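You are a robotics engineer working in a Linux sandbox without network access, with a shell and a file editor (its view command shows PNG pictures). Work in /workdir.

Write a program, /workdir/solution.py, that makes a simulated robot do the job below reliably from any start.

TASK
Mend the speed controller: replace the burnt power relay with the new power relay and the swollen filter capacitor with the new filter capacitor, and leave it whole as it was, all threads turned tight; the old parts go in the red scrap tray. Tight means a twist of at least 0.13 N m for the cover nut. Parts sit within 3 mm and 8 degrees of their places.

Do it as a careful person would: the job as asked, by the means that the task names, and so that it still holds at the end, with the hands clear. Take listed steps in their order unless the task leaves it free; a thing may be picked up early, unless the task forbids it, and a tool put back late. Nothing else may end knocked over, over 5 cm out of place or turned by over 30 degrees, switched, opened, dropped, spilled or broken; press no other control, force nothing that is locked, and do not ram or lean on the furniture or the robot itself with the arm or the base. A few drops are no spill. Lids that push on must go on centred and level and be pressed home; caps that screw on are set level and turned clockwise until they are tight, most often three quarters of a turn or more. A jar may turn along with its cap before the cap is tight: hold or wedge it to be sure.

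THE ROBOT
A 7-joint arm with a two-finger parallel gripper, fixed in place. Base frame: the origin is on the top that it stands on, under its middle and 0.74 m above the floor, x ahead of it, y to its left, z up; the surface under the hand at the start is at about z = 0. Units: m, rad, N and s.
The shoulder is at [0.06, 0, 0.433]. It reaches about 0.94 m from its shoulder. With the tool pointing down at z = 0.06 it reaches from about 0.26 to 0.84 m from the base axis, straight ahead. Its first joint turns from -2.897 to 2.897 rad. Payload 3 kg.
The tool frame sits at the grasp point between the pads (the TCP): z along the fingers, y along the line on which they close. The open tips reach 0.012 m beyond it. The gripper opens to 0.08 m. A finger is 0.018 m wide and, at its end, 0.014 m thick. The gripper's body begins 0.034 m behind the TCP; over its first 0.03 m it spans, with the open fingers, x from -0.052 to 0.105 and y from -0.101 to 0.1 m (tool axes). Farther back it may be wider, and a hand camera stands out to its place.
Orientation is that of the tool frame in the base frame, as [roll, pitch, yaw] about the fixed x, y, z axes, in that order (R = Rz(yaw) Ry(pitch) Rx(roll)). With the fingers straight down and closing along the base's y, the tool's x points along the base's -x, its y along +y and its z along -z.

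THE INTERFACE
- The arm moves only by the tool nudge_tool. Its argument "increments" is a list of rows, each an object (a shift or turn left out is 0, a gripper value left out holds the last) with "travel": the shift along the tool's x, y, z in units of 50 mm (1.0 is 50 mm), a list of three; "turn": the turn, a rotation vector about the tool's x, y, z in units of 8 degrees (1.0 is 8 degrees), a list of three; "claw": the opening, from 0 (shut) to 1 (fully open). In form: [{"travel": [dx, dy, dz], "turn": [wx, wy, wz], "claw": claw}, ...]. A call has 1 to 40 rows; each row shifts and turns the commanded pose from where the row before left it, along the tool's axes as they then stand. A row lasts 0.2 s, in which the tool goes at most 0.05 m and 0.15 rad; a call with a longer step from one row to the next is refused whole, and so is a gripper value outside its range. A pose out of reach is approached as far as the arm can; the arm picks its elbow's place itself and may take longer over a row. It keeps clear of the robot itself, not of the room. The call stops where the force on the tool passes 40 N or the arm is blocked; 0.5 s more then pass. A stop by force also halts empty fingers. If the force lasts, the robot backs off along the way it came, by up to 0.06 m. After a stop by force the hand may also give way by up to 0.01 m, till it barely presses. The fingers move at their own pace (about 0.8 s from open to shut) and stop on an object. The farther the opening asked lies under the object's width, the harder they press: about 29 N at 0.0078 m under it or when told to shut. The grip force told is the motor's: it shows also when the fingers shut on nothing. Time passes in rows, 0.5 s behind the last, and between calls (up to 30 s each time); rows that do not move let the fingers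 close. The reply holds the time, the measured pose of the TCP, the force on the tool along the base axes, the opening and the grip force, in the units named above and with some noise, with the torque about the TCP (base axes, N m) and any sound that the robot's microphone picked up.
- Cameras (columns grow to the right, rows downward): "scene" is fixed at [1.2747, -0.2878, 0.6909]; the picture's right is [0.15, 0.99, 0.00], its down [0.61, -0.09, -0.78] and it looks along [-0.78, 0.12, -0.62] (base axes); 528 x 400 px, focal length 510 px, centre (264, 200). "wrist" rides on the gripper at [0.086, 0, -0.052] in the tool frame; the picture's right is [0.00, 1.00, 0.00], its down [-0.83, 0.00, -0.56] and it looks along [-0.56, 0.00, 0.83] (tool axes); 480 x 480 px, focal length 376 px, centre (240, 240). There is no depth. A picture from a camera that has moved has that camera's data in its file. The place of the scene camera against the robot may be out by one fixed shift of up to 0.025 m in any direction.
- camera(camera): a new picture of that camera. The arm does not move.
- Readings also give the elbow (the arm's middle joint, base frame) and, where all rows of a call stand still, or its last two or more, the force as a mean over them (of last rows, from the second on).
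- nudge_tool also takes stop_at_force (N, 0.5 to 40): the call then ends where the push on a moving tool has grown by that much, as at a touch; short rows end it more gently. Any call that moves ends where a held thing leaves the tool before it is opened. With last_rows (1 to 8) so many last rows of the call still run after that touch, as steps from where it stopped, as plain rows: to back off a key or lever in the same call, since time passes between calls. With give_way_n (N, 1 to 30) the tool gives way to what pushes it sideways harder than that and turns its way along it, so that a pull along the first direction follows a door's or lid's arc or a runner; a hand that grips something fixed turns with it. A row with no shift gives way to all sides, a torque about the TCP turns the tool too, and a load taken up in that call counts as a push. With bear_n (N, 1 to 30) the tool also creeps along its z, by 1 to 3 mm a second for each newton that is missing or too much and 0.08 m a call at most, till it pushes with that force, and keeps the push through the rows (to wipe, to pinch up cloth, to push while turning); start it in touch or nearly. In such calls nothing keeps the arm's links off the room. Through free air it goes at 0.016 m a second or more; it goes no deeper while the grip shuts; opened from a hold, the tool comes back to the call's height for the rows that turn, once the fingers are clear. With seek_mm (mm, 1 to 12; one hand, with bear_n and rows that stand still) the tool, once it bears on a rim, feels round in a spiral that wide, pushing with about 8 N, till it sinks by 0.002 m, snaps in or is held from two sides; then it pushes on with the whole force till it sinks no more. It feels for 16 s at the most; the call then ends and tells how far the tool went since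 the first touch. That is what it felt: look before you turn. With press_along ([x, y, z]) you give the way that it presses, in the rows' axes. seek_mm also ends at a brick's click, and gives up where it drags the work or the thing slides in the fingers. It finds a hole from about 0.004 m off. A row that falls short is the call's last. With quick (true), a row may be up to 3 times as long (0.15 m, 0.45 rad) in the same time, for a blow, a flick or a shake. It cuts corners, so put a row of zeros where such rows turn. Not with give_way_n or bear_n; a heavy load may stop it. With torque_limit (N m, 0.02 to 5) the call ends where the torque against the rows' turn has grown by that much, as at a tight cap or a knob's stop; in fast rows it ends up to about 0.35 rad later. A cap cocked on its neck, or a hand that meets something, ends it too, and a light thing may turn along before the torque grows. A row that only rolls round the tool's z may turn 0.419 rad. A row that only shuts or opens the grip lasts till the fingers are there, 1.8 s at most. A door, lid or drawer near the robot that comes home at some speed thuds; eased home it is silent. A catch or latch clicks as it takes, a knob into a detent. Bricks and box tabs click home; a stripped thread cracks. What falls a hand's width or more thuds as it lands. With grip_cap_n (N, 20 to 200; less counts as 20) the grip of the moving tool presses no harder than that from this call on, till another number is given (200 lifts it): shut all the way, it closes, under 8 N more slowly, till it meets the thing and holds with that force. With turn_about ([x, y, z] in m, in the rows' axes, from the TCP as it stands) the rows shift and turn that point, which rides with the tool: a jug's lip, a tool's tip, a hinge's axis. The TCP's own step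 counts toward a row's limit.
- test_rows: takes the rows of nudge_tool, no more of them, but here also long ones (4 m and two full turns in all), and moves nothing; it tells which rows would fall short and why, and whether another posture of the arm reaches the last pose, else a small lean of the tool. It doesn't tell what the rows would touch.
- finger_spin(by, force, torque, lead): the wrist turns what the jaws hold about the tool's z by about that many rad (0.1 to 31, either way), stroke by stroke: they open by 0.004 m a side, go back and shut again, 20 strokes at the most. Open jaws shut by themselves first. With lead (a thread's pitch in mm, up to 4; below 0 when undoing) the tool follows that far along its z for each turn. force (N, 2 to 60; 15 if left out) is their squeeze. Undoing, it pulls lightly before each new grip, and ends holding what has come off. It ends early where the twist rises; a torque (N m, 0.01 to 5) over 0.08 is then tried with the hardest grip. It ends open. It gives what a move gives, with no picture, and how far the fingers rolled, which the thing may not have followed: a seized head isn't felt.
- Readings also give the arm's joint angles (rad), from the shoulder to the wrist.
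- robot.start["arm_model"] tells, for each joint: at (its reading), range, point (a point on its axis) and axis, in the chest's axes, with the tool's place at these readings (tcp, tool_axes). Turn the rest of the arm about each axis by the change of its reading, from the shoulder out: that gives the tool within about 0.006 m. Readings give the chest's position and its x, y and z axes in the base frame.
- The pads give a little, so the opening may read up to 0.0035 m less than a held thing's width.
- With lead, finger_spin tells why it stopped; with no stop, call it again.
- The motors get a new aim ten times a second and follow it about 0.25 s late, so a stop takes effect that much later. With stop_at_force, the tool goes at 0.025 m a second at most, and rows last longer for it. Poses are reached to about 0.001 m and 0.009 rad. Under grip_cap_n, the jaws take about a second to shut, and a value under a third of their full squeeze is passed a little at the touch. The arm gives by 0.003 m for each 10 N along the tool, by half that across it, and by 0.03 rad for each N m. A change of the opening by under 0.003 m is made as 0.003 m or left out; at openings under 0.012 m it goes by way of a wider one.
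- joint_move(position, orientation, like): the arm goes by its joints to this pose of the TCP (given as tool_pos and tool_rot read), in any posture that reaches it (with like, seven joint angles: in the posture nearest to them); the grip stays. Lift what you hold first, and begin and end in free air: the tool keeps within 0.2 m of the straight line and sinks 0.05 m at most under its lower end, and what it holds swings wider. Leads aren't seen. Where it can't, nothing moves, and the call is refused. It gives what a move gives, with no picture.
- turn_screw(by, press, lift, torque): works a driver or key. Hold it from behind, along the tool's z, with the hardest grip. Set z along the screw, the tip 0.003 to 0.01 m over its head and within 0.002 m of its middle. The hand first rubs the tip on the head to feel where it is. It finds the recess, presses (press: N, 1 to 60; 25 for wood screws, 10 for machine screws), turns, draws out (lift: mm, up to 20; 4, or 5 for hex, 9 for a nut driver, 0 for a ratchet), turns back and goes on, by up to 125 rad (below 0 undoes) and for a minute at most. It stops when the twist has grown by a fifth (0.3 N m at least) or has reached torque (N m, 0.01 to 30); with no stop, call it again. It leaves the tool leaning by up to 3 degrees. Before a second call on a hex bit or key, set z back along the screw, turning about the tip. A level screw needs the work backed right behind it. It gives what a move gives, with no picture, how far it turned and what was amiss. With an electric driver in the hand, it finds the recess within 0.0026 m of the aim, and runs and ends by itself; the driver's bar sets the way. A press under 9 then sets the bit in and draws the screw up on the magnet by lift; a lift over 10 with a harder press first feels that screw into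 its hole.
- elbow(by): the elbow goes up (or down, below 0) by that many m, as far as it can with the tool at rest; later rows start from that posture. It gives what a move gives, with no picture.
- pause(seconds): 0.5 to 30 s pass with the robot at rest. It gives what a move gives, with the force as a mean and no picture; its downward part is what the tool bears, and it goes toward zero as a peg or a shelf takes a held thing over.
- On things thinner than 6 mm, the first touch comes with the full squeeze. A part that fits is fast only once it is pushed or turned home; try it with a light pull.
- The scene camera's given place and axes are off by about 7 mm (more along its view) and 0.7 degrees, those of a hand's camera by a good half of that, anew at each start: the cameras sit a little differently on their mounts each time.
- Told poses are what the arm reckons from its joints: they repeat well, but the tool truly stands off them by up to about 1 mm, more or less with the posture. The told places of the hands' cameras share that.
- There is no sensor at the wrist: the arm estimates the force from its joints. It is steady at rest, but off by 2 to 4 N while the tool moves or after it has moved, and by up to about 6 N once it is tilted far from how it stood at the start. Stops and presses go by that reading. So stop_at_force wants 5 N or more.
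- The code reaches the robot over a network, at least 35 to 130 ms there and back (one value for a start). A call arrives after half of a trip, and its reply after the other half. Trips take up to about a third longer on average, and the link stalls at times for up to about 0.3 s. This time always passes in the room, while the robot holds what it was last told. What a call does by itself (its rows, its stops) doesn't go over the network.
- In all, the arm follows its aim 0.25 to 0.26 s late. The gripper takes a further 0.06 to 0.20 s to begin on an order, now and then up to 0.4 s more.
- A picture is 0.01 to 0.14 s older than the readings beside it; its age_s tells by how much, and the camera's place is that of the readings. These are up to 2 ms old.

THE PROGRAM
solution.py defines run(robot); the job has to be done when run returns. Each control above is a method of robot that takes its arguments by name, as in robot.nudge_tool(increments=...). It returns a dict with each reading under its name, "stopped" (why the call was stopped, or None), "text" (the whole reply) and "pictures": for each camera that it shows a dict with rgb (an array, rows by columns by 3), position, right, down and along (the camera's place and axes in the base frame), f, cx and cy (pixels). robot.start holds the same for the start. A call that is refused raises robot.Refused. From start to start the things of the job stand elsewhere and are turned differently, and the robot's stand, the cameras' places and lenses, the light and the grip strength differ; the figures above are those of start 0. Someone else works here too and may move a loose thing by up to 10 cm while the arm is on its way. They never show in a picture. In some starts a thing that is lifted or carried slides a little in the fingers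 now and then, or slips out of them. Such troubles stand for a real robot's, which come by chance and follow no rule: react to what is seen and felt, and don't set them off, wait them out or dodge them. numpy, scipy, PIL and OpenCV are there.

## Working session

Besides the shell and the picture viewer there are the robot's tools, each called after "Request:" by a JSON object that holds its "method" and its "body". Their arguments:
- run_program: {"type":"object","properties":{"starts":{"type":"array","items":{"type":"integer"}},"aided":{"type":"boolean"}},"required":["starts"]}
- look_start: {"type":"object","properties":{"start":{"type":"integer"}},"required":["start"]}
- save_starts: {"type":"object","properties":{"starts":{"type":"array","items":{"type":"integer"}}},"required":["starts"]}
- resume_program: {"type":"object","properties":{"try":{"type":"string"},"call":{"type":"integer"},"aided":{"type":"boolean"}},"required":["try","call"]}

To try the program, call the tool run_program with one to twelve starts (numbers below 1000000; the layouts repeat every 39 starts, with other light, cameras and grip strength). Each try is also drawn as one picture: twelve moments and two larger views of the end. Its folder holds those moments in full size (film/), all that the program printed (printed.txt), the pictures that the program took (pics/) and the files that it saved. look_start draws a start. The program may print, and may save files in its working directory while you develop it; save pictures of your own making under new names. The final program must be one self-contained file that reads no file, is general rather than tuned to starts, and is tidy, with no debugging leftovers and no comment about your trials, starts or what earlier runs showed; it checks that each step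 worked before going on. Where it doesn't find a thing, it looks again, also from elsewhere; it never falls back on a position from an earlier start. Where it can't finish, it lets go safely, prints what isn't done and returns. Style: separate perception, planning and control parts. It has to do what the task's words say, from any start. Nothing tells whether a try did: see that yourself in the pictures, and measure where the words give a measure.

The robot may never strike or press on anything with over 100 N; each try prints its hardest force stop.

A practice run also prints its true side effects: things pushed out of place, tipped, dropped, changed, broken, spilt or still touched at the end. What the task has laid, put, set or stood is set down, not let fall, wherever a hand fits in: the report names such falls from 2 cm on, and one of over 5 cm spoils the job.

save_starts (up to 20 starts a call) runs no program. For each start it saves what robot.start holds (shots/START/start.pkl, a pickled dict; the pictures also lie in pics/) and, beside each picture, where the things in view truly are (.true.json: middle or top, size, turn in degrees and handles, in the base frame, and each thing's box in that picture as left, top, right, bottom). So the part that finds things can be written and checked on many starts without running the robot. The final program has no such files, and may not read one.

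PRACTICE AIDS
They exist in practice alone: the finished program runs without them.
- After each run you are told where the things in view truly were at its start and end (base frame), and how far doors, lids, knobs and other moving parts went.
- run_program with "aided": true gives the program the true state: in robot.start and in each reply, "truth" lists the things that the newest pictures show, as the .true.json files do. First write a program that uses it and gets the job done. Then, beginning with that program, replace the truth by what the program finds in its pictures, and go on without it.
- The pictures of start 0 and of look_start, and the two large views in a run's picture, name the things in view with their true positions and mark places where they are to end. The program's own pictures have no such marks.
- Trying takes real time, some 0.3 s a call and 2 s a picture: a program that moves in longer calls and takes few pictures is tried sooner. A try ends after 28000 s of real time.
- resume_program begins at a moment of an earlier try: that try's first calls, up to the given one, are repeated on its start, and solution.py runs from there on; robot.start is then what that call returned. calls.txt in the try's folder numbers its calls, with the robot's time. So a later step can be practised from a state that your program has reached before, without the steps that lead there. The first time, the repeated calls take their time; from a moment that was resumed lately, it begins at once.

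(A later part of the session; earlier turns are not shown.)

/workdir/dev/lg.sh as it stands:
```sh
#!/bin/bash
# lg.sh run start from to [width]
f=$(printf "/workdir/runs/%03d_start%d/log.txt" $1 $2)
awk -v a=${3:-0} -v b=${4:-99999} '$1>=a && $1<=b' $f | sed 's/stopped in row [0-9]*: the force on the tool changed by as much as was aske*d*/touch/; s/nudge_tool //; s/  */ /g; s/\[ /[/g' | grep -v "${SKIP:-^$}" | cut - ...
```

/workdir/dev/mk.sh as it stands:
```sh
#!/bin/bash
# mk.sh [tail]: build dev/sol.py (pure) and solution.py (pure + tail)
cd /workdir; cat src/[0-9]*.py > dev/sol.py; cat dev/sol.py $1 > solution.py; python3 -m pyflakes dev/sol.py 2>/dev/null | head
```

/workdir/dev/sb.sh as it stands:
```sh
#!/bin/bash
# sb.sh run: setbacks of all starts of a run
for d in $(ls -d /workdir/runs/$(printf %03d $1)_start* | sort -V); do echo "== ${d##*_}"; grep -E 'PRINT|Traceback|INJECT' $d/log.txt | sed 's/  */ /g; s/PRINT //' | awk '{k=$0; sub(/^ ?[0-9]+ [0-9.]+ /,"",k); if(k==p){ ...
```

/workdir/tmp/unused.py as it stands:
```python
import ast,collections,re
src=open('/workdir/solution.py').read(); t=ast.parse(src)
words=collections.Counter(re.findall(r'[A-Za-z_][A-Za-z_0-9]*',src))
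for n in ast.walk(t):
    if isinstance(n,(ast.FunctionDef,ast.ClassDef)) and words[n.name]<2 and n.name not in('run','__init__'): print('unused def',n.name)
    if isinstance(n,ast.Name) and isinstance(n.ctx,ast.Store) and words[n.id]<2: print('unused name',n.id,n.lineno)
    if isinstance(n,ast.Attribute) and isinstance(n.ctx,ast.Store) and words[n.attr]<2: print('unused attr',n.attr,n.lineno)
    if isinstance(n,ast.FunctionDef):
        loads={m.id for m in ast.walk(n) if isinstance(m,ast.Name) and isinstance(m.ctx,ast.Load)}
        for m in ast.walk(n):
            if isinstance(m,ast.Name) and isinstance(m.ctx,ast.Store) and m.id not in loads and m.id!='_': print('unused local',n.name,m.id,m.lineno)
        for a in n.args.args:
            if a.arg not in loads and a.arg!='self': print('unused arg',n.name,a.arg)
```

Request:
{"method": "run_program", "body": {"starts": [171,271,208,296,231,305,261,329,260,338,257,215], "aided": true}}

```text
start 171: the program ran to its end; ended at 1398 s after 922 calls; force stops 0; side effects: none; picture: runs/058_start171/film.png
truly, at the start (base frame, m): vented cover middle [0.66, 0.035, 0.055], turned 180.0 degrees; cover nut middle [0.724, 0.035, 0.083], turned -180.0 degrees; cover nut middle [0.596, 0.035, 0.083], turned -180.0 degrees; new power relay middle [0.792, 0.069, 0.018], turned 81.0 degrees; new filter capacitor middle [0.477, 0.137, 0.019], turned -99.0 degrees; red scrap tray top [0.47, 0.0, 0.012], turned 0.0 degrees; scrap tray middle [0.47, 0.0, 0.019], turned 180.0 degrees; speed controller base middle [0.66, 0.035, 0.045], turned 180.0 degrees; repair jig middle [0.66, 0.045, 0.006], turned 180.0 degrees
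truly, at the end (base frame, m): vented cover middle [0.662, 0.035, 0.055], turned -180.0 degrees; cover nut middle [0.725, 0.035, 0.083], turned 31.0 degrees; cover nut middle [0.597, 0.035, 0.083], turned 103.0 degrees; burnt power relay middle [0.443, 0.001, 0.026], turned 0.0 degrees; swollen filter capacitor middle [0.503, 0.001, 0.029], turned -60.0 degrees; red scrap tray top [0.471, 0.0, 0.012], turned 0.0 degrees; scrap tray middle [0.471, 0.0, 0.019], turned 180.0 degrees; speed controller base middle [0.661, 0.035, 0.045], turned 180.0 degrees; repair jig middle [0.661, 0.045, 0.006], turned 180.0 degrees; speed controller leaflet middle [0.659, -0.24, 0.133], turned 180.0 degrees; yellow bench cloth middle [0.295, -0.238, 0.024], its own corners [[0.323, -0.302, 0.002], [0.235, -0.307, 0.021], [0.221, -0.179, 0.014], [0.406, -0.303, 0.001]], 17% lying open
The controller is mended. 1398s setbacks 0

start 271: the program ran to its end; ended at 1345 s after 886 calls; force stops 0; side effects: none; picture: runs/058_start271/film.png
truly, at the start (base frame, m): vented cover middle [0.336, 0.527, 0.055], turned -135.0 degrees; cover nut middle [0.381, 0.572, 0.083], turned -135.0 degrees; cover nut middle [0.291, 0.481, 0.083], turned -135.0 degrees; new power relay middle [0.157, 0.473, 0.018], turned -69.0 degrees; new filter capacitor middle [0.15, 0.402, 0.019], turned -46.0 degrees; red scrap tray top [0.226, 0.368, 0.012], turned 45.0 degrees; speed controller leaflet middle [0.497, 0.36, 0.133], turned -133.0 degrees; scrap tray middle [0.226, 0.368, 0.019], turned -135.0 degrees; speed controller base middle [0.336, 0.527, 0.045], turned -135.0 degrees; yellow bench cloth middle [0.27, 0.075, 0.024], its own corners [[0.336, 0.05, 0.002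], [0.277, -0.016, 0.021], [0.177, 0.065, 0.014], [0.395, 0.108, 0.001]], 17% lying open; repair jig middle [0.329, 0.534, 0.006], turned -135.0 degrees
truly, at the end (base frame, m): vented cover middle [0.337, 0.527, 0.055], turned -135.0 degrees; cover nut middle [0.382, 0.573, 0.083], turned 113.0 degrees; cover nut middle [0.291, 0.482, 0.083], turned -51.0 degrees; burnt power relay middle [0.205, 0.347, 0.026], turned 60.0 degrees; swollen filter capacitor middle [0.248, 0.389, 0.029], turned -180.0 degrees; red scrap tray top [0.227, 0.368, 0.012], turned 45.0 degrees; scrap tray middle [0.227, 0.368, 0.019], turned -135.0 degrees; speed controller base middle [0.337, 0.528, 0.045], turned -135.0 degrees; repair jig middle [0.329, 0.534, 0.006], turned -135.0 degrees; speed controller leaflet middle [0.497, 0.36, 0.133], turned -133.0 degrees; yellow bench cloth middle [0.27, 0.075, 0.024], its own corners [[0.336, 0.05, 0.002], [0.277, -0.016, 0.021], [0.177, 0.065, 0.014], [0.395, 0.108, 0.001]], 17% lying open
The controller is mended. 1345s setbacks 0

start 208: the program ran to its end; ended at 1566 s after 911 calls; force stops 0; side effects: none; picture: runs/058_start208/film.png
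truly, at the start (base frame, m): vented cover middle [0.81, 0.135, 0.055], turned 180.0 degrees; cover nut middle [0.874, 0.135, 0.083], turned -180.0 degrees; cover nut middle [0.746, 0.135, 0.083], turned -180.0 degrees; new power relay middle [0.654, 0.188, 0.018], turned 175.0 degrees; new filter capacitor middle [0.605, 0.211, 0.023], turned 180.0 degrees; red scrap tray top [0.62, 0.1, 0.012], turned 0.0 degrees; yellow bench cloth middle [0.445, -0.138, 0.024], its own corners [[0.473, -0.202, 0.002], [0.385, -0.207, 0.021], [0.371, -0.079, 0.014], [0.556, -0.203, 0.001]], 17% lying open; scrap tray middle [0.62, 0.1, 0.019], turned 180.0 degrees; speed controller leaflet middle [0.799, -0.147, 0.133], turned 174.0 degrees
truly, at the end (base frame, m): vented cover middle [0.809, 0.137, 0.055], turned 180.0 degrees; cover nut middle [0.873, 0.136, 0.083], turned 163.0 degrees; cover nut middle [0.745, 0.136, 0.083], turned -91.0 degrees; burnt power relay middle [0.651, 0.099, 0.026], turned 0.0 degrees; swollen filter capacitor middle [0.591, 0.1, 0.029], turned -60.0 degrees; red scrap tray top [0.619, 0.101, 0.012], turned 0.0 degrees; scrap tray middle [0.619, 0.101, 0.019], turned 180.0 degrees; speed controller base middle [0.809, 0.136, 0.045], turned 180.0 degrees; repair jig middle [0.809, 0.146, 0.006], turned 180.0 degrees; speed controller leaflet middle [0.799, -0.147, 0.133], turned 174.0 degrees; yellow bench cloth middle [0.445, -0.138, 0.024], its own corners [[0.473, -0.202, 0.002], [0.385, -0.207, 0.021], [0.371, -0.079, 0.014], [0.556, -0.203, 0.001]], 17% lying open
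The controller is mended. 1566s setbacks 0

start 296: the program ran to its end; ended at 1516 s after 887 calls; force stops 0; side effects: none; picture: runs/058_start296/film.png
truly, at the start (base frame, m): vented cover middle [0.704, -0.371, 0.055], turned 135.0 degrees; cover nut middle [0.749, -0.416, 0.083], turned 135.0 degrees; cover nut middle [0.658, -0.326, 0.083], turned 135.0 degrees; new power relay middle [0.777, -0.244, 0.014], turned 42.0 degrees; new filter capacitor middle [0.634, -0.162, 0.019], turned -173.0 degrees; red scrap tray top [0.536, -0.266, 0.012], turned -9.0 degrees
truly, at the end (base frame, m): vented cover middle [0.703, -0.372, 0.055], turned 134.0 degrees; cover nut middle [0.748, -0.417, 0.083], turned -163.0 degrees; cover nut middle [0.658, -0.326, 0.083], turned -168.0 degrees; burnt power relay middle [0.565, -0.271, 0.026], turned 180.0 degrees; swollen filter capacitor middle [0.506, -0.262, 0.029], turned -60.0 degrees; red scrap tray top [0.536, -0.266, 0.012], turned -9.0 degrees; scrap tray middle [0.536, -0.266, 0.019], turned 171.0 degrees; speed controller base middle [0.703, -0.372, 0.045], turned 135.0 degrees; repair jig middle [0.711, -0.365, 0.006], turned 135.0 degrees; speed controller leaflet middle [0.536, -0.56, 0.133], turned 136.0 degrees; yellow bench cloth middle [0.252, -0.306, 0.024], its own corners [[0.227, -0.371, 0.002], [0.161, -0.313, 0.021], [0.242, -0.212, 0.014], [0.285, -0.43, 0.001]], 17% lying open
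The controller is mended. 1516s setbacks 0

start 231: the program ran to its end; ended at 1611 s after 908 calls; force stops 0; side effects: none; picture: runs/058_start231/film.png
truly, at the start (base frame, m): vented cover middle [0.76, 0.235, 0.055], turned 180.0 degrees; cover nut middle [0.824, 0.235, 0.083], turned -180.0 degrees; cover nut middle [0.696, 0.235, 0.083], turned -180.0 degrees; new power relay middle [0.702, 0.343, 0.018], turned 152.0 degrees; new filter capacitor middle [0.56, 0.416, 0.011], turned -134.0 degrees; red scrap tray top [0.57, 0.2, 0.012], turned 0.0 degrees
truly, at the end (base frame, m): vented cover middle [0.757, 0.235, 0.055], turned 180.0 degrees; cover nut middle [0.822, 0.235, 0.083], turned 151.0 degrees; cover nut middle [0.694, 0.235, 0.083], turned -156.0 degrees; burnt power relay middle [0.598, 0.2, 0.026], turned 0.0 degrees; swollen filter capacitor middle [0.537, 0.2, 0.029], turned -60.0 degrees; red scrap tray top [0.568, 0.2, 0.012], turned 0.0 degrees; scrap tray middle [0.568, 0.2, 0.019], turned 180.0 degrees; speed controller base middle [0.758, 0.235, 0.045], turned 180.0 degrees; repair jig middle [0.758, 0.245, 0.006], turned 180.0 degrees; speed controller leaflet middle [0.743, -0.058, 0.133], turned -169.0 degrees; yellow bench cloth middle [0.395, -0.038, 0.024], its own corners [[0.423, -0.102, 0.002], [0.335, -0.107, 0.021], [0.321, 0.021, 0.014], [0.506, -0.103, 0.001]], 17% lying open
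The controller is mended. 1611s setbacks 1

start 305: the program ran to its end; ended at 1221 s after 783 calls; force stops 0; side effects: none; picture: runs/058_start305/film.png
truly, at the start (base frame, m): vented cover middle [0.371, 0.562, 0.055], turned -135.0 degrees; cover nut middle [0.417, 0.607, 0.083], turned -135.0 degrees; cover nut middle [0.326, 0.517, 0.083], turned -135.0 degrees; new power relay middle [0.205, 0.489, 0.018], turned -37.0 degrees; new filter capacitor middle [0.136, 0.507, 0.019], turned 10.0 degrees; red scrap tray top [0.262, 0.403, 0.012], turned 45.0 degrees; yellow bench cloth middle [0.306, 0.111, 0.024], its own corners [[0.372, 0.085, 0.002], [0.313, 0.02, 0.021], [0.212, 0.101, 0.014], [0.431, 0.143, 0.001]], 17% lying open; speed controller leaflet middle [0.531, 0.383, 0.133], turned -139.0 degrees; scrap tray middle [0.262, 0.403, 0.019], turned -135.0 degrees
truly, at the end (base frame, m): vented cover middle [0.371, 0.56, 0.055], turned -135.0 degrees; cover nut middle [0.416, 0.606, 0.083], turned -118.0 degrees; cover nut middle [0.325, 0.515, 0.083], turned -138.0 degrees; burnt power relay middle [0.283, 0.424, 0.026], turned 60.0 degrees; swollen filter capacitor middle [0.24, 0.381, 0.029], turned 180.0 degrees; red scrap tray top [0.261, 0.402, 0.012], turned 45.0 degrees; scrap tray middle [0.261, 0.402, 0.019], turned -135.0 degrees; speed controller base middle [0.371, 0.56, 0.045], turned -135.0 degrees; repair jig middle [0.364, 0.568, 0.006], turned -135.0 degrees; speed controller leaflet middle [0.531, 0.383, 0.133], turned -139.0 degrees; yellow bench cloth middle [0.306, 0.111, 0.024], its own corners [[0.372, 0.085, 0.002], [0.313, 0.02, 0.021], [0.212, 0.101, 0.014], [0.431, 0.143, 0.001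]], 17% lying open
The controller is mended. 1221s setbacks 0

start 261: the program ran to its end; ended at 1371 s after 892 calls; force stops 0; side effects: none; picture: runs/058_start261/film.png
truly, at the start (base frame, m): vented cover middle [0.61, 0.085, 0.055], turned 180.0 degrees; cover nut middle [0.674, 0.085, 0.083], turned -180.0 degrees; cover nut middle [0.546, 0.085, 0.083], turned -180.0 degrees; new power relay middle [0.734, 0.107, 0.018], turned 67.0 degrees; new filter capacitor middle [0.426, 0.166, 0.019], turned -108.0 degrees; red scrap tray top [0.42, 0.05, 0.012], turned 0.0 degrees; scrap tray middle [0.42, 0.05, 0.019], turned 180.0 degrees; speed controller base middle [0.61, 0.085, 0.045], turned 180.0 degrees; repair jig middle [0.61, 0.095, 0.006], turned 180.0 degrees; speed controller leaflet middle [0.595, -0.214, 0.133], turned 178.0 degrees; yellow bench cloth middle [0.245, -0.188, 0.024], its own corners [[0.273, -0.252, 0.002], [0.185, -0.257, 0.021], [0.171, -0.129, 0.014], [0.356, -0.253, 0.001]], 17% lying open
truly, at the end (base frame, m): vented cover middle [0.609, 0.086, 0.055], turned 180.0 degrees; cover nut middle [0.673, 0.085, 0.083], turned 54.0 degrees; cover nut middle [0.545, 0.086, 0.083], turned -126.0 degrees; burnt power relay middle [0.389, 0.05, 0.026], turned 0.0 degrees; swollen filter capacitor middle [0.449, 0.05, 0.029], turned -34.0 degrees; red scrap tray top [0.419, 0.05, 0.012], turned 0.0 degrees; scrap tray middle [0.419, 0.05, 0.019], turned 180.0 degrees; speed controller base middle [0.609, 0.086, 0.045], turned 180.0 degrees; repair jig middle [0.609, 0.095, 0.006], turned 180.0 degrees; speed controller leaflet middle [0.595, -0.214, 0.133], turned 178.0 degrees; yellow bench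 cloth middle [0.245, -0.188, 0.024], its own corners [[0.273, -0.252, 0.002], [0.185, -0.257, 0.021], [0.171, -0.129, 0.014], [0.356, -0.253, 0.001]], 17% lying open
The controller is mended. 1371s setbacks 2

start 329: the program ran to its end; ended at 1444 s after 903 calls; force stops 0; side effects: none; picture: runs/058_start329/film.png
truly, at the start (base frame, m): vented cover middle [0.371, 0.491, 0.055], turned -135.0 degrees; cover nut middle [0.417, 0.537, 0.083], turned -135.0 degrees; cover nut middle [0.326, 0.446, 0.083], turned -135.0 degrees; new power relay middle [0.244, 0.521, 0.018], turned 16.0 degrees; new filter capacitor middle [0.138, 0.428, 0.019], turned -57.0 degrees; red scrap tray top [0.23, 0.353, 0.012], turned 117.0 degrees; speed controller leaflet middle [0.548, 0.274, 0.133], turned -141.0 degrees; speed controller base middle [0.371, 0.491, 0.045], turned -135.0 degrees; repair jig middle [0.364, 0.498, 0.006], turned -135.0 degrees; scrap tray middle [0.23, 0.353, 0.019], turned -63.0 degrees; yellow bench cloth middle [0.306, 0.04, 0.024], its own corners [[0.371, 0.015, 0.002], [0.313, -0.051, 0.021], [0.212, 0.03, 0.014], [0.431, 0.073, 0.001]], 17% lying open
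truly, at the end (base frame, m): vented cover middle [0.372, 0.49, 0.055], turned -135.0 degrees; cover nut middle [0.417, 0.536, 0.083], turned 15.0 degrees; cover nut middle [0.326, 0.446, 0.083], turned 177.0 degrees; burnt power relay middle [0.217, 0.379, 0.026], turned 120.0 degrees; swollen filter capacitor middle [0.245, 0.326, 0.029], turned 60.0 degrees; red scrap tray top [0.23, 0.353, 0.012], turned 117.0 degrees; scrap tray middle [0.23, 0.353, 0.019], turned -63.0 degrees; speed controller base middle [0.371, 0.491, 0.045], turned -135.0 degrees; repair jig middle [0.364, 0.498, 0.006], turned -135.0 degrees; speed controller leaflet middle [0.548, 0.274, 0.133], turned -141.0 degrees; yellow bench cloth middle [0.306, 0.04, 0.024], its own corners [[0.371, 0.015, 0.002], [0.313, -0.051, 0.021], [0.212, 0.03, 0.014], [0.431, 0.073, 0.001]], 17% lying open
The controller is mended. 1444s setbacks 1

start 260: the program ran to its end; ended at 1383 s after 873 calls; force stops 0; side effects: none; picture: runs/058_start260/film.png
truly, at the start (base frame, m): vented cover middle [0.633, -0.3, 0.055], turned 135.0 degrees; cover nut middle [0.678, -0.346, 0.083], turned 135.0 degrees; cover nut middle [0.588, -0.255, 0.083], turned 135.0 degrees; new power relay middle [0.713, -0.398, 0.018], turned 66.0 degrees; new filter capacitor middle [0.52, -0.074, 0.019], turned -152.0 degrees; red scrap tray top [0.474, -0.191, 0.012], turned -45.0 degrees; scrap tray middle [0.474, -0.191, 0.019], turned 135.0 degrees; speed controller base middle [0.633, -0.3, 0.045], turned 135.0 degrees; repair jig middle [0.64, -0.293, 0.006], turned 135.0 degrees; speed controller leaflet middle [0.427, -0.504, 0.133], turned 126.0 degrees; yellow bench cloth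 middle [0.182, -0.235, 0.024], its own corners [[0.156, -0.301, 0.002], [0.09, -0.242, 0.021], [0.171, -0.141, 0.014], [0.214, -0.36, 0.001]], 17% lying open
truly, at the end (base frame, m): vented cover middle [0.633, -0.3, 0.055], turned 135.0 degrees; cover nut middle [0.678, -0.346, 0.083], turned 119.0 degrees; cover nut middle [0.588, -0.255, 0.083], turned 180.0 degrees; burnt power relay middle [0.495, -0.212, 0.026], turned 149.0 degrees; swollen filter capacitor middle [0.452, -0.169, 0.029], turned 90.0 degrees; red scrap tray top [0.474, -0.191, 0.012], turned -45.0 degrees; scrap tray middle [0.474, -0.191, 0.019], turned 135.0 degrees; speed controller base middle [0.633, -0.301, 0.045], turned 135.0 degrees; repair jig middle [0.64, -0.294, 0.006], turned 135.0 degrees; yellow bench cloth middle [0.182, -0.235, 0.024], its own corners [[0.156, -0.301, 0.002], [0.09, -0.242, 0.021], [0.171, -0.141, 0.014], [0.214, -0.36, 0.001]], 17% lying open; speed controller leaflet middle [0.427, -0.504, 0.133], turned 126.0 degrees
The controller is mended. 1383s setbacks 0

start 338: the program ran to its end; ended at 1385 s after 878 calls; force stops 0; side effects: none; picture: runs/058_start338/film.png
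truly, at the start (base frame, m): vented cover middle [0.633, -0.3, 0.055], turned 135.0 degrees; cover nut middle [0.678, -0.346, 0.083], turned 135.0 degrees; cover nut middle [0.588, -0.255, 0.083], turned 135.0 degrees; new power relay middle [0.713, -0.398, 0.018], turned 66.0 degrees; new filter capacitor middle [0.52, -0.074, 0.019], turned -152.0 degrees; red scrap tray top [0.474, -0.191, 0.012], turned -45.0 degrees; scrap tray middle [0.474, -0.191, 0.019], turned 135.0 degrees; speed controller base middle [0.633, -0.3, 0.045], turned 135.0 degrees; repair jig middle [0.64, -0.293, 0.006], turned 135.0 degrees; speed controller leaflet middle [0.427, -0.504, 0.133], turned 126.0 degrees; yellow bench cloth middle [0.182, -0.235, 0.024], its own corners [[0.156, -0.301, 0.002], [0.09, -0.242, 0.021], [0.171, -0.141, 0.014], [0.214, -0.36, 0.001]], 17% lying open
truly, at the end (base frame, m): vented cover middle [0.631, -0.299, 0.055], turned 135.0 degrees; cover nut middle [0.676, -0.345, 0.083], turned -14.0 degrees; cover nut middle [0.586, -0.254, 0.083], turned -162.0 degrees; burnt power relay middle [0.496, -0.212, 0.026], turned 150.0 degrees; swollen filter capacitor middle [0.453, -0.17, 0.029], turned 90.0 degrees; red scrap tray top [0.473, -0.19, 0.012], turned -45.0 degrees; scrap tray middle [0.473, -0.19, 0.019], turned 135.0 degrees; speed controller base middle [0.631, -0.3, 0.045], turned 135.0 degrees; repair jig middle [0.639, -0.293, 0.006], turned 135.0 degrees; speed controller leaflet middle [0.427, -0.504, 0.133], turned 126.0 degrees; yellow bench cloth middle [0.182, -0.235, 0.024], its own corners [[0.156, -0.301, 0.002], [0.09, -0.242, 0.021], [0.171, -0.141, 0.014], [0.214, -0.36, 0.001]], 17% lying open
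The controller is mended. 1384s setbacks 0

start 257: the program ran to its end; ended at 1563 s after 933 calls; force stops 1, the hardest at 40 N; side effects: none; picture: runs/058_start257/film.png
truly, at the start (base frame, m): vented cover middle [0.704, -0.371, 0.055], turned 135.0 degrees; cover nut middle [0.749, -0.416, 0.083], turned 135.0 degrees; cover nut middle [0.658, -0.326, 0.083], turned 135.0 degrees; new power relay middle [0.777, -0.243, 0.014], turned 42.0 degrees; new filter capacitor middle [0.634, -0.162, 0.019], turned -173.0 degrees; red scrap tray top [0.536, -0.266, 0.012], turned -9.0 degrees; yellow bench cloth middle [0.252, -0.306, 0.024], its own corners [[0.227, -0.371, 0.002], [0.161, -0.313, 0.021], [0.242, -0.212, 0.014], [0.285, -0.43, 0.001]], 17% lying open; speed controller leaflet middle [0.537, -0.56, 0.133], turned 136.0 degrees; scrap tray middle [0.536, -0.266, 0.019], turned 171.0 degrees
truly, at the end (base frame, m): vented cover middle [0.704, -0.369, 0.055], turned 135.0 degrees; cover nut middle [0.748, -0.415, 0.083], turned 104.0 degrees; cover nut middle [0.658, -0.324, 0.083], turned -164.0 degrees; burnt power relay middle [0.566, -0.27, 0.026], turned -180.0 degrees; swollen filter capacitor middle [0.506, -0.259, 0.029], turned -61.0 degrees; red scrap tray top [0.536, -0.265, 0.012], turned -9.0 degrees; scrap tray middle [0.536, -0.265, 0.019], turned 171.0 degrees; speed controller base middle [0.703, -0.369, 0.045], turned 135.0 degrees; repair jig middle [0.71, -0.363, 0.006], turned 135.0 degrees; speed controller leaflet middle [0.537, -0.56, 0.133], turned 136.0 degrees; yellow bench cloth middle [0.252, -0.306, 0.024], its own corners [[0.227, -0.371, 0.002], [0.161, -0.313, 0.021], [0.242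, -0.212, 0.014], [0.285, -0.43, 0.001]], 17% lying open
The controller is mended. 1563s setbacks 0

start 215: the program ran to its end; ended at 1598 s after 1015 calls; force stops 0; side effects: none; picture: runs/058_start215/film.png
truly, at the start (base frame, m): vented cover middle [0.407, 0.527, 0.055], turned -135.0 degrees; cover nut middle [0.452, 0.572, 0.083], turned -135.0 degrees; cover nut middle [0.361, 0.481, 0.083], turned -135.0 degrees; new power relay middle [0.286, 0.471, 0.018], turned -83.0 degrees; new filter capacitor middle [0.186, 0.466, 0.019], turned -49.0 degrees; red scrap tray top [0.297, 0.368, 0.012], turned 45.0 degrees
truly, at the end (base frame, m): vented cover middle [0.405, 0.526, 0.055], turned -135.0 degrees; cover nut middle [0.451, 0.571, 0.083], turned 89.0 degrees; cover nut middle [0.36, 0.481, 0.083], turned 72.0 degrees; burnt power relay middle [0.318, 0.389, 0.026], turned -120.0 degrees; swollen filter capacitor middle [0.276, 0.345, 0.029], turned 178.0 degrees; red scrap tray top [0.296, 0.367, 0.012], turned 45.0 degrees; scrap tray middle [0.296, 0.367, 0.019], turned -135.0 degrees; speed controller base middle [0.406, 0.526, 0.045], turned -135.0 degrees; repair jig middle [0.399, 0.533, 0.006], turned -135.0 degrees; speed controller leaflet middle [0.601, 0.372, 0.133], turned -132.0 degrees; yellow bench cloth middle [0.341, 0.075, 0.024], its own corners [[0.407, 0.05, 0.002], [0.348, -0.016, 0.021], [0.248, 0.065, 0.014], [0.466, 0.108, 0.001]], 17% lying open
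The controller is mended. 1598s setbacks 3
```

```bash
cd /workdir; dev/sb.sh 58; grep -h "resisting_twist" runs/058_*/log.txt | awk '{print $4}' | sort -n | tr '\n' ' '; echo; grep -n -B8 -A8 "! nudge_tool force\|! nudge_tool .*40" runs/058_start257/log.txt | cut -c1-170 | head -50; cat src/40_arm.py
```

```text
== start171
== start208
== start215
153 take off the second nut: the second nut SLIP
223 scrap the burnt relay: the burnt relay SLIP
601 tighten the first nut: the first nut GONE
== start231
431 fit the new capacitor: the new capacitor GONE
== start257
== start260
== start261
367 scrap the swollen capacitor: the swollen capacitor SLIP
479 fit the new capacitor: the new capacitor SLIP
== start271
== start296
== start305
== start329
291 fit the new relay: the new relay SLIP
== start338
0.183 0.200 0.244 0.249 0.253 0.261 0.272 0.275 0.289 0.300 0.306 0.306 0.308 0.308 0.314 0.322 0.325 0.361 0.369 0.373 0.375 0.383 0.389 0.450 
208- 527  884.2         grip o0.0209 f44.2 tilt0 askew0 planned[-0.2  0.4 10.4]
209- 530  886.7         measure_load [-0.4  0.6 11. ] pitch-0.4 m0.74 new capacitor [200.6 -92.1  57.4] up1 yaw-135 err[-0.8 -0.9 -0.6] t1
210- 536  897.2     measure_fixture [ 26.4 -20.8  33. ] up0 yaw0 moved [0.3 0.8 1. ] m0.7
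211- 538  898.1     measure_load [-0.4  0.6 11. ] pitch-0.4 m0.72 new capacitor [ 25.5 -19.8 107. ] up0 yaw100 err[ 0.7  0.5 -1. ] t0
212- 541  902.8     lower left -0.4 off[0.3 0.1] F[1.2, -1.2, 1.7]
213- 544  906.5     lower left -0.6 off[ 0.2 -0.2] F[-0.1, -1.7, 3.6]
214- 545  907.6     release [ 26.7 -20.9  57.5] up179 yaw50
215- 548  913.0     ! nudge_tool stopped in row 12: the force on the tool changed by as much as was ask   F [0.0, -0.4, 5.2] z 0.0755 o 0.0
216: 550  916.2     ! nudge_tool stopped in row 10: the force on the tool passed its limit at 40 N (the snap  F [0.7, 0.4, 3.2] z 0.0744 o 0.0
217- 552  918.7 STEP put the cover back
218- 562  929.3   take_stock cover [369.6  59.5  28. ] up0 yaw-90 err[0.4 0.3 0. ] t0 | scrap tray [193.3  43.3  19. ] up0 yaw36 err[ 0.1 -0.3  0. ] t0 | first nut [269.9
219- 562  929.3   refit_cover
220- 568  939.8     measure_fixture [ 0.4 -0.7 31.6] up0 yaw-0 moved [ 0.2  0.8 -0.4] m0.89
221- 568  939.8     take_upright cover
222- 577  949.7       take_stock cover [369.1  60.7  28. ] up0 yaw-90 err[0.4 0.3 0. ] t0 | scrap tray [192.8  44.3  19. ] up0 yaw36 err[ 0.1 -0.3  0. ] t0 | first nut [2
223- 577  949.7       inspect cover
224- 586  961.9         = cover [369.2  60.8  28. ] up0 yaw-90 err[0.4 0.4 0. ] t0
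# ------------------------------------------------------------------------------------------------
# Control
# ------------------------------------------------------------------------------------------------

class Arm:
    """Sends the moves, and keeps the latest readings and the commanded pose (the aim)."""

    FULL_OPENING = 0.08
    GIVE = 0.03  # rad for each N m

    def __init__(self, robot):
        self.robot = robot
        self.sounds = ""
        self.note(robot.start)
        self.aim = self.pose

    def note(self, reply):
        self.pose = frame(reply["tool_pos"], Rotation.from_euler("xyz", reply["tool_rot"]).as_matrix())
        self.posture = np.array(reply["joint angles"])
        self.opening = reply["opening"]
        self.sounds += str(reply.get("heard", ""))
        self.stopped = reply["stopped"]

    def call(self, control, **arguments):
        try:
            self.note(getattr(self.robot, control)(**arguments))
        except self.robot.Refused as refusal:
            raise Setback(f"a move was refused ({refusal})")

    def follow(self, path, claw=None, rest=0, **options):
        """Set the jaws, run through the poses and rest for some rows; tell whether nothing stopped the hand."""
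        poses = [self.aim, *path]
        steps = [inverse(start) @ end for start, end in zip(poses, poses[1:])]
        rows = [{"travel": (step[:3, 3] / 0.05).round(7).tolist(),
                 "turn": (turn_vector(step[:3, :3]) / (8 * DEG)).round(7).tolist()} for step in steps] + [{}] * rest
        if claw is not None:
            rows.insert(0, {"claw": min(1.0, claw / self.FULL_OPENING)})
        for first in range(0, len(rows), 40):
            self.call("nudge_tool", increments=rows[first:first + 40], **options)
            if self.stopped:
                way = unit(poses[-1][:3, 3] - poses[0][:3, 3] + 1e-12)
                on_line = shifted(poses[-1], way * (way @ (self.pose[:3, 3] - poses[-1][:3, 3])))
                self.aim = on_line if "line" in self.stopped else self.pose
                return False
        self.aim = poses[-1]
        return True

    @staticmethod
    def line(start, goal, speed):
        """The poses, one for each row, on the straight way to a goal."""
        distance, angle = gap(start, goal)
        count = 1 + int(max(distance / (0.2 * speed), angle / 0.12))
        whole = np.r_[goal[:3, 3] - start[:3, 3], turn_vector(goal[:3, :3] @ start[:3, :3].T)]
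        return [nudged(start, share * whole) for share in np.linspace(0, 1, count + 1)[1:]]

    def glide(self, goal, speed=0.1, **options):
        return self.follow(self.line(self.aim, goal, speed), **options)

    def trust_readings(self, share):
        """In free air, put part of what the hand is off its aim down to the reckoning of the aim."""
        off = np.r_[self.pose[:3, 3] - self.aim[:3, 3], turn_vector(self.pose[:3, :3] @ self.aim[:3, :3].T)]
        self.aim = nudged(self.aim, share * off)

    def swing(self, path, posture):
        """Go to the path's end by the joints, or along it by rows if that is refused; tell whether it got there."""
        goal = path[-1]
        try:
            self.call("joint_move", position=goal[:3, 3].tolist(), like=posture.tolist(),
                      orientation=Rotation.from_matrix(goal[:3, :3]).as_euler("xyz").tolist())
            self.aim = goal
        except Setback:
            self.follow([pose for start, end in zip([self.aim] + path, path) for pose in self.line(start, end, 0.15)])
        distance, angle = gap(self.pose, goal)
        if self.stopped or distance > 0.01 or angle > 0.1:
            self.aim = self.pose
            return False
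        return True

    def claw(self, opening, **options):
        self.follow([], claw=opening, **options)

    def rest(self, rows=1):
        self.follow([], rest=rows)

    def picture(self, camera):
        return self.robot.camera(camera=camera)["pictures"][camera]


class Hand:
    """Moves the hand among the things, and knows whether it still holds its load."""

    def __init__(self, arm, planner, world):
        self.arm, self.planner, self.world = arm, planner, world
        self.grasp = None

    def check_load(self):
        load = self.world.held()
        if load and self.arm.opening < self.grasp.width - 0.007:
            load.pose, load.has_fallen = self.arm.pose @ load.in_hand, True
            load.lose()
            raise Setback(f"the {load.name} slipped out of the fingers")

    def check_move(self, arrived):
        if not arrived and self.world.held():
            self.arm.rest(2)
        self.check_load()
        if not arrived:
            raise Setback("the hand did not get through")

    def travel(self, goal):
        """Go round or over all that is in the way."""
        stations = self.planner.route(self.arm.posture, goal, self.arm.opening)
        if stations is None:
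            raise Setback("there is no free way for the arm")
        for pose, posture in stations:
            path = self.planner.kinematics.forward(self.planner.sweep(self.arm.posture, posture))[0]
            self.check_move(self.arm.swing([*path[2:-2:2], pose], posture))

    def move(self, goal, speed=0.1, **options):
        """Go straight through free air."""
        self.check_move(self.arm.glide(goal, speed, **options))

    def rise(self, height=HOVER, speed=0.06):
        self.move(shifted(self.arm.aim, height * Z), speed)

    def steady(self, goal):
        """Come to rest in free air, as exactly at the goal as the joints' friction allows."""
        self.move(goal, 0.05, rest=2)
        for _ in range(3):
            if np.linalg.norm((self.arm.pose - goal)[:2, 3]) < 0.0004:
                break
            self.arm.trust_readings(0.5)
            self.move(goal, rest=2)

    def lower(self, goal, beyond=0.0, force=6):
        """Feel the way down to the goal, and up to so far beyond it; give the height that is left."""
        for target, speed in ((shifted(goal, 0.006 * Z), 0.025), (shifted(goal, -beyond * Z), 0.008)):
            stops = []
            while self.arm.aim[2, 3] > target[2, 3] and not self.arm.glide(target, speed, stop_at_force=force):
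                self.check_load()
                stops.append(self.arm.pose[2, 3] - goal[2, 3])
                if stops[-1] < 0.0015 or (len(stops) > 1 and stops[-2] - stops[-1] < 0.001):
                    return stops[-1]
        self.check_load()
        return self.arm.pose[2, 3] - goal[2, 3]

    def grip(self, thing, grasp):
        """Shut the jaws on a thing; standing askew, they may turn it straight or hold it by its edges."""
        self.arm.claw(0.0, rest=1)
        held = self.arm.opening + 0.001
        if not grasp.width - 0.003 < held < grasp.span + 0.006:
            raise Setback(f"the jaws missed the {thing.name}")
        turned = grasp.askew * (held < (grasp.width + grasp.span) / 2)
        self.hold(thing, grasp, inverse(self.arm.pose) @ nudged(thing.pose, np.r_[0, 0, 0, turned * Z]))

    def hold(self, thing, grasp, in_hand):
        self.grasp, thing.fitted = grasp, False
        thing.in_hand = grasp.in_hand = in_hand

    def release(self):
        load = self.world.held()
        load.pose, load.in_hand, load.has_fallen = self.arm.pose @ load.in_hand, None, False
        self.arm.claw(self.arm.opening + 0.001 + RELEASE_PLAY, rest=1)
```

```bash
cd /workdir && dev/lg.sh 58 215 575 640 260; dev/lg.sh 58 231 400 460 260; grep -h "find_bench" -A3 runs/058_*/log.txt | grep cast | cut -c1-100
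```

```text
 576 926.9 measure_load [-2.1 -0.4 41.9] pitch4.2 m0.87 cover [-0.4 -0.5 49.6] up1 yaw0 err[-0.8 0.5 -0.4] t1
 577 928.7 release [0.5 -0.1 91.6] up176 yaw-180
 578 930.5 STEP tighten the first nut
 578 930.5 start_nut first nut
 578 930.5 strokes tilt0 span3.6
 578 930.5 take_upright first nut
 588 940.8 take_stock scrap tray [188.4 35.3 19. ] up0 yaw-0 err[0.4 0.3 0. ] t0 | first nut [268.2 -100.4 14.5] up0 yaw-75 err[-0.1 1.3 -0.5] t0 | second nut [169.3 -194.4 6.5] up180 yaw135 err[-1. -0.3 -0.5] t180 | burnt relay [158.6 35.3 26. ] up0 yaw-165 e
 588 940.8 inspect first nut
 597 953.8 = first nut [270.6 -99.4 14.5] up0 yaw135 err[-1. -1.1 -0.5] t0
 597 953.8 pick first nut
 601 958.2 PRINT tighten the first nut: the first nut is not where it was
 601 958.2 let_go
 604 962.3 start_nut first nut
 604 962.3 strokes tilt0 span3.6
 604 962.3 take_upright first nut
 614 973.5 take_stock scrap tray [188.4 35.3 19. ] up0 yaw-0 err[0.4 0.3 0. ] t0 | first nut [192.1 -46.8 14.5] up0 yaw135 err[-0.4 -1.5 -0.5] t0 | second nut [169.3 -194.4 6.5] up180 yaw135 err[-1. -0.3 -0.5] t180 | burnt relay [158.6 35.3 26. ] up0 yaw-165 e
 614 973.5 inspect first nut
 623 987.3 = first nut [191.7 -47.6 14.5] up0 yaw135 err[-0.7 -0.7 -0.5] t0
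 623 987.3 pick first nut
 627 992.0 recheck first nut [191.6 -47.8 14.5] up0 yaw135 err[-0.8 -0.5 -0.5] t0 m1.0
 630 997.1 lower left 0.1 off[0.5 0.1] F[0.9, 2.2, 0.2]
 631 998.3 grip o0.0211 f38.5 tilt-0 askew0 planned[0.1 -0.4 7.8]
 634 1000.9 measure_load [-0.3 -0.3 8.7] pitch-0.5 m0.68 first nut [191.7 -47.5 48.3] up0 yaw135 err[-0.7 -0.7 -1.7] t0
 404 748.1 measure_load [0. -0. 11.7] pitch-0.5 m0.68 swollen capacitor [220.4 36. 62.8] up0 yaw120 err[0.8 0.1 -2.2] t1
 406 752.3 ! touch F [1.8, -2.6, 0.7] z 0.0379 o 0.0206
 406 752.3 lower left -0.8 off[0.6 0.3] F[1.8, -2.6, 0.7]
 407 753.5 release [220.3 35.9 38. ] up179 yaw170
 408 754.9 STEP fit the new capacitor
 408 754.9 plug_in new capacitor
 408 754.9 take_upright new capacitor
 418 764.6 take_stock cover [360.1 60.5 28. ] up0 yaw-90 err[-0. 0.3 -0. ] t0 | scrap tray [190.8 35.9 19. ] up0 yaw0 err[-1.6 0.1 -0. ] t0 | first nut [170.5 -79.9 14.5] up0 yaw-120 err[0.2 -0.2 -0.5] t0 | second nut [270.4 -80.8 14.5] up0 yaw120 err[0.4 1.1 
 418 764.6 inspect new capacitor
 427 782.6 = new capacitor [201.2 -180.2 11. ] up90 yaw46 err[-1.1 0.2 -0. ] t90
 427 782.6 lay_better new capacitor
 427 782.6 pick new capacitor
 431 794.4 PRINT fit the new capacitor: the new capacitor is not where it was
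 431 794.4 let_go
 434 798.7 plug_in new capacitor
 434 798.7 take_upright new capacitor
 444 808.9 take_stock cover [360.1 60.5 28. ] up0 yaw-90 err[-0. 0.3 -0. ] t0 | scrap tray [190.8 35.9 19. ] up0 yaw0 err[-1.6 0.1 -0. ] t0 | first nut [170.5 -79.9 14.5] up0 yaw-120 err[0.2 -0.2 -0.5] t0 | second nut [270.4 -80.8 14.5] up0 yaw120 err[0.4 1.1 
 444 808.9 inspect new capacitor
 453 824.0 = new capacitor [284.5 -188.5 11. ] up90 yaw165 err[-0.3 -0.1 -0. ] t90
 453 824.0 lay_better new capacitor
 453 824.0 pick new capacitor
 457 833.6 recheck new capacitor [284.5 -188.3 11. ] up90 yaw164 err[-0.3 -0.3 -0. ] t90 m1.0
 460 838.8 lower left 0.1 off[-0. 0.4] F[0.2, -0.8, -0.1]
  26   33.5     = [ 2.6  3.1 -7.3] m0.08 cast [0.85, 1.0, 1.15]
  26   31.3     = [ 2.5 -4.5  8.8] m0.32 cast [0.99, 1.0, 1.01]
  26   33.5     = [-6.1 -1.1  4.1] m0.93 cast [0.97, 1.0, 1.03]
  26   35.5     = [ 3.5 -2.2 -2.2] m0.11 cast [1.04, 1.03, 0.93]
  26   29.4     = [ 1.1  2.1 -3.1] m0.86 cast [1.0, 1.01, 0.99]
  26   30.0     = [-2.  -0.7 -3.3] m0.82 cast [1.01, 1.0, 0.99]
  26   32.0     = [-0.4  0.7  7.1] m0.18 cast [0.94, 0.99, 1.07]
  26   32.1     = [-0.2 -1.7  6.8] m0.84 cast [0.99, 1.01, 1.0]
  26   30.2     = [-0.4 -4.4 -3.9] m0.42 cast [1.03, 1.0, 0.96]
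  26   33.0     = [0.4 4.2 1.4] m0.89 cast [1.06, 0.98, 0.96]
  26   33.3     = [ 4.   1.8 13.1] m0.03 cast [0.97, 0.99, 1.04]
  26   30.9     = [-0.9 -4.6  3.2] m0.8 cast [0.99, 1.0, 1.01]
```

```bash
cd /workdir && dev/mk.sh && python3 tmp/unused.py; awk 'length>120' solution.py; grep -n -i "truth\|pickle\|open(\|trial\|start [0-9]" solution.py; cp solution.py tmp/final_candidate_3.py; rm -rf tmp/src_candidate_3; cp -r src tmp/src_candidate_3; diff tmp/final_candidate_2.py solution.py | grep -c '^[<>]'; tail -8 solution.py
```

```text
unused local spots world 1607
119
            self.attempt("let go", lambda: self.mechanic.let_go(anywhere=True))
        return [name for name, _ in steps]


def run(robot):
    repair = Repair(robot)
    left = repair.carry_out()
    print("Not done: " + "; ".join(left) if left else "The controller is mended.")
```

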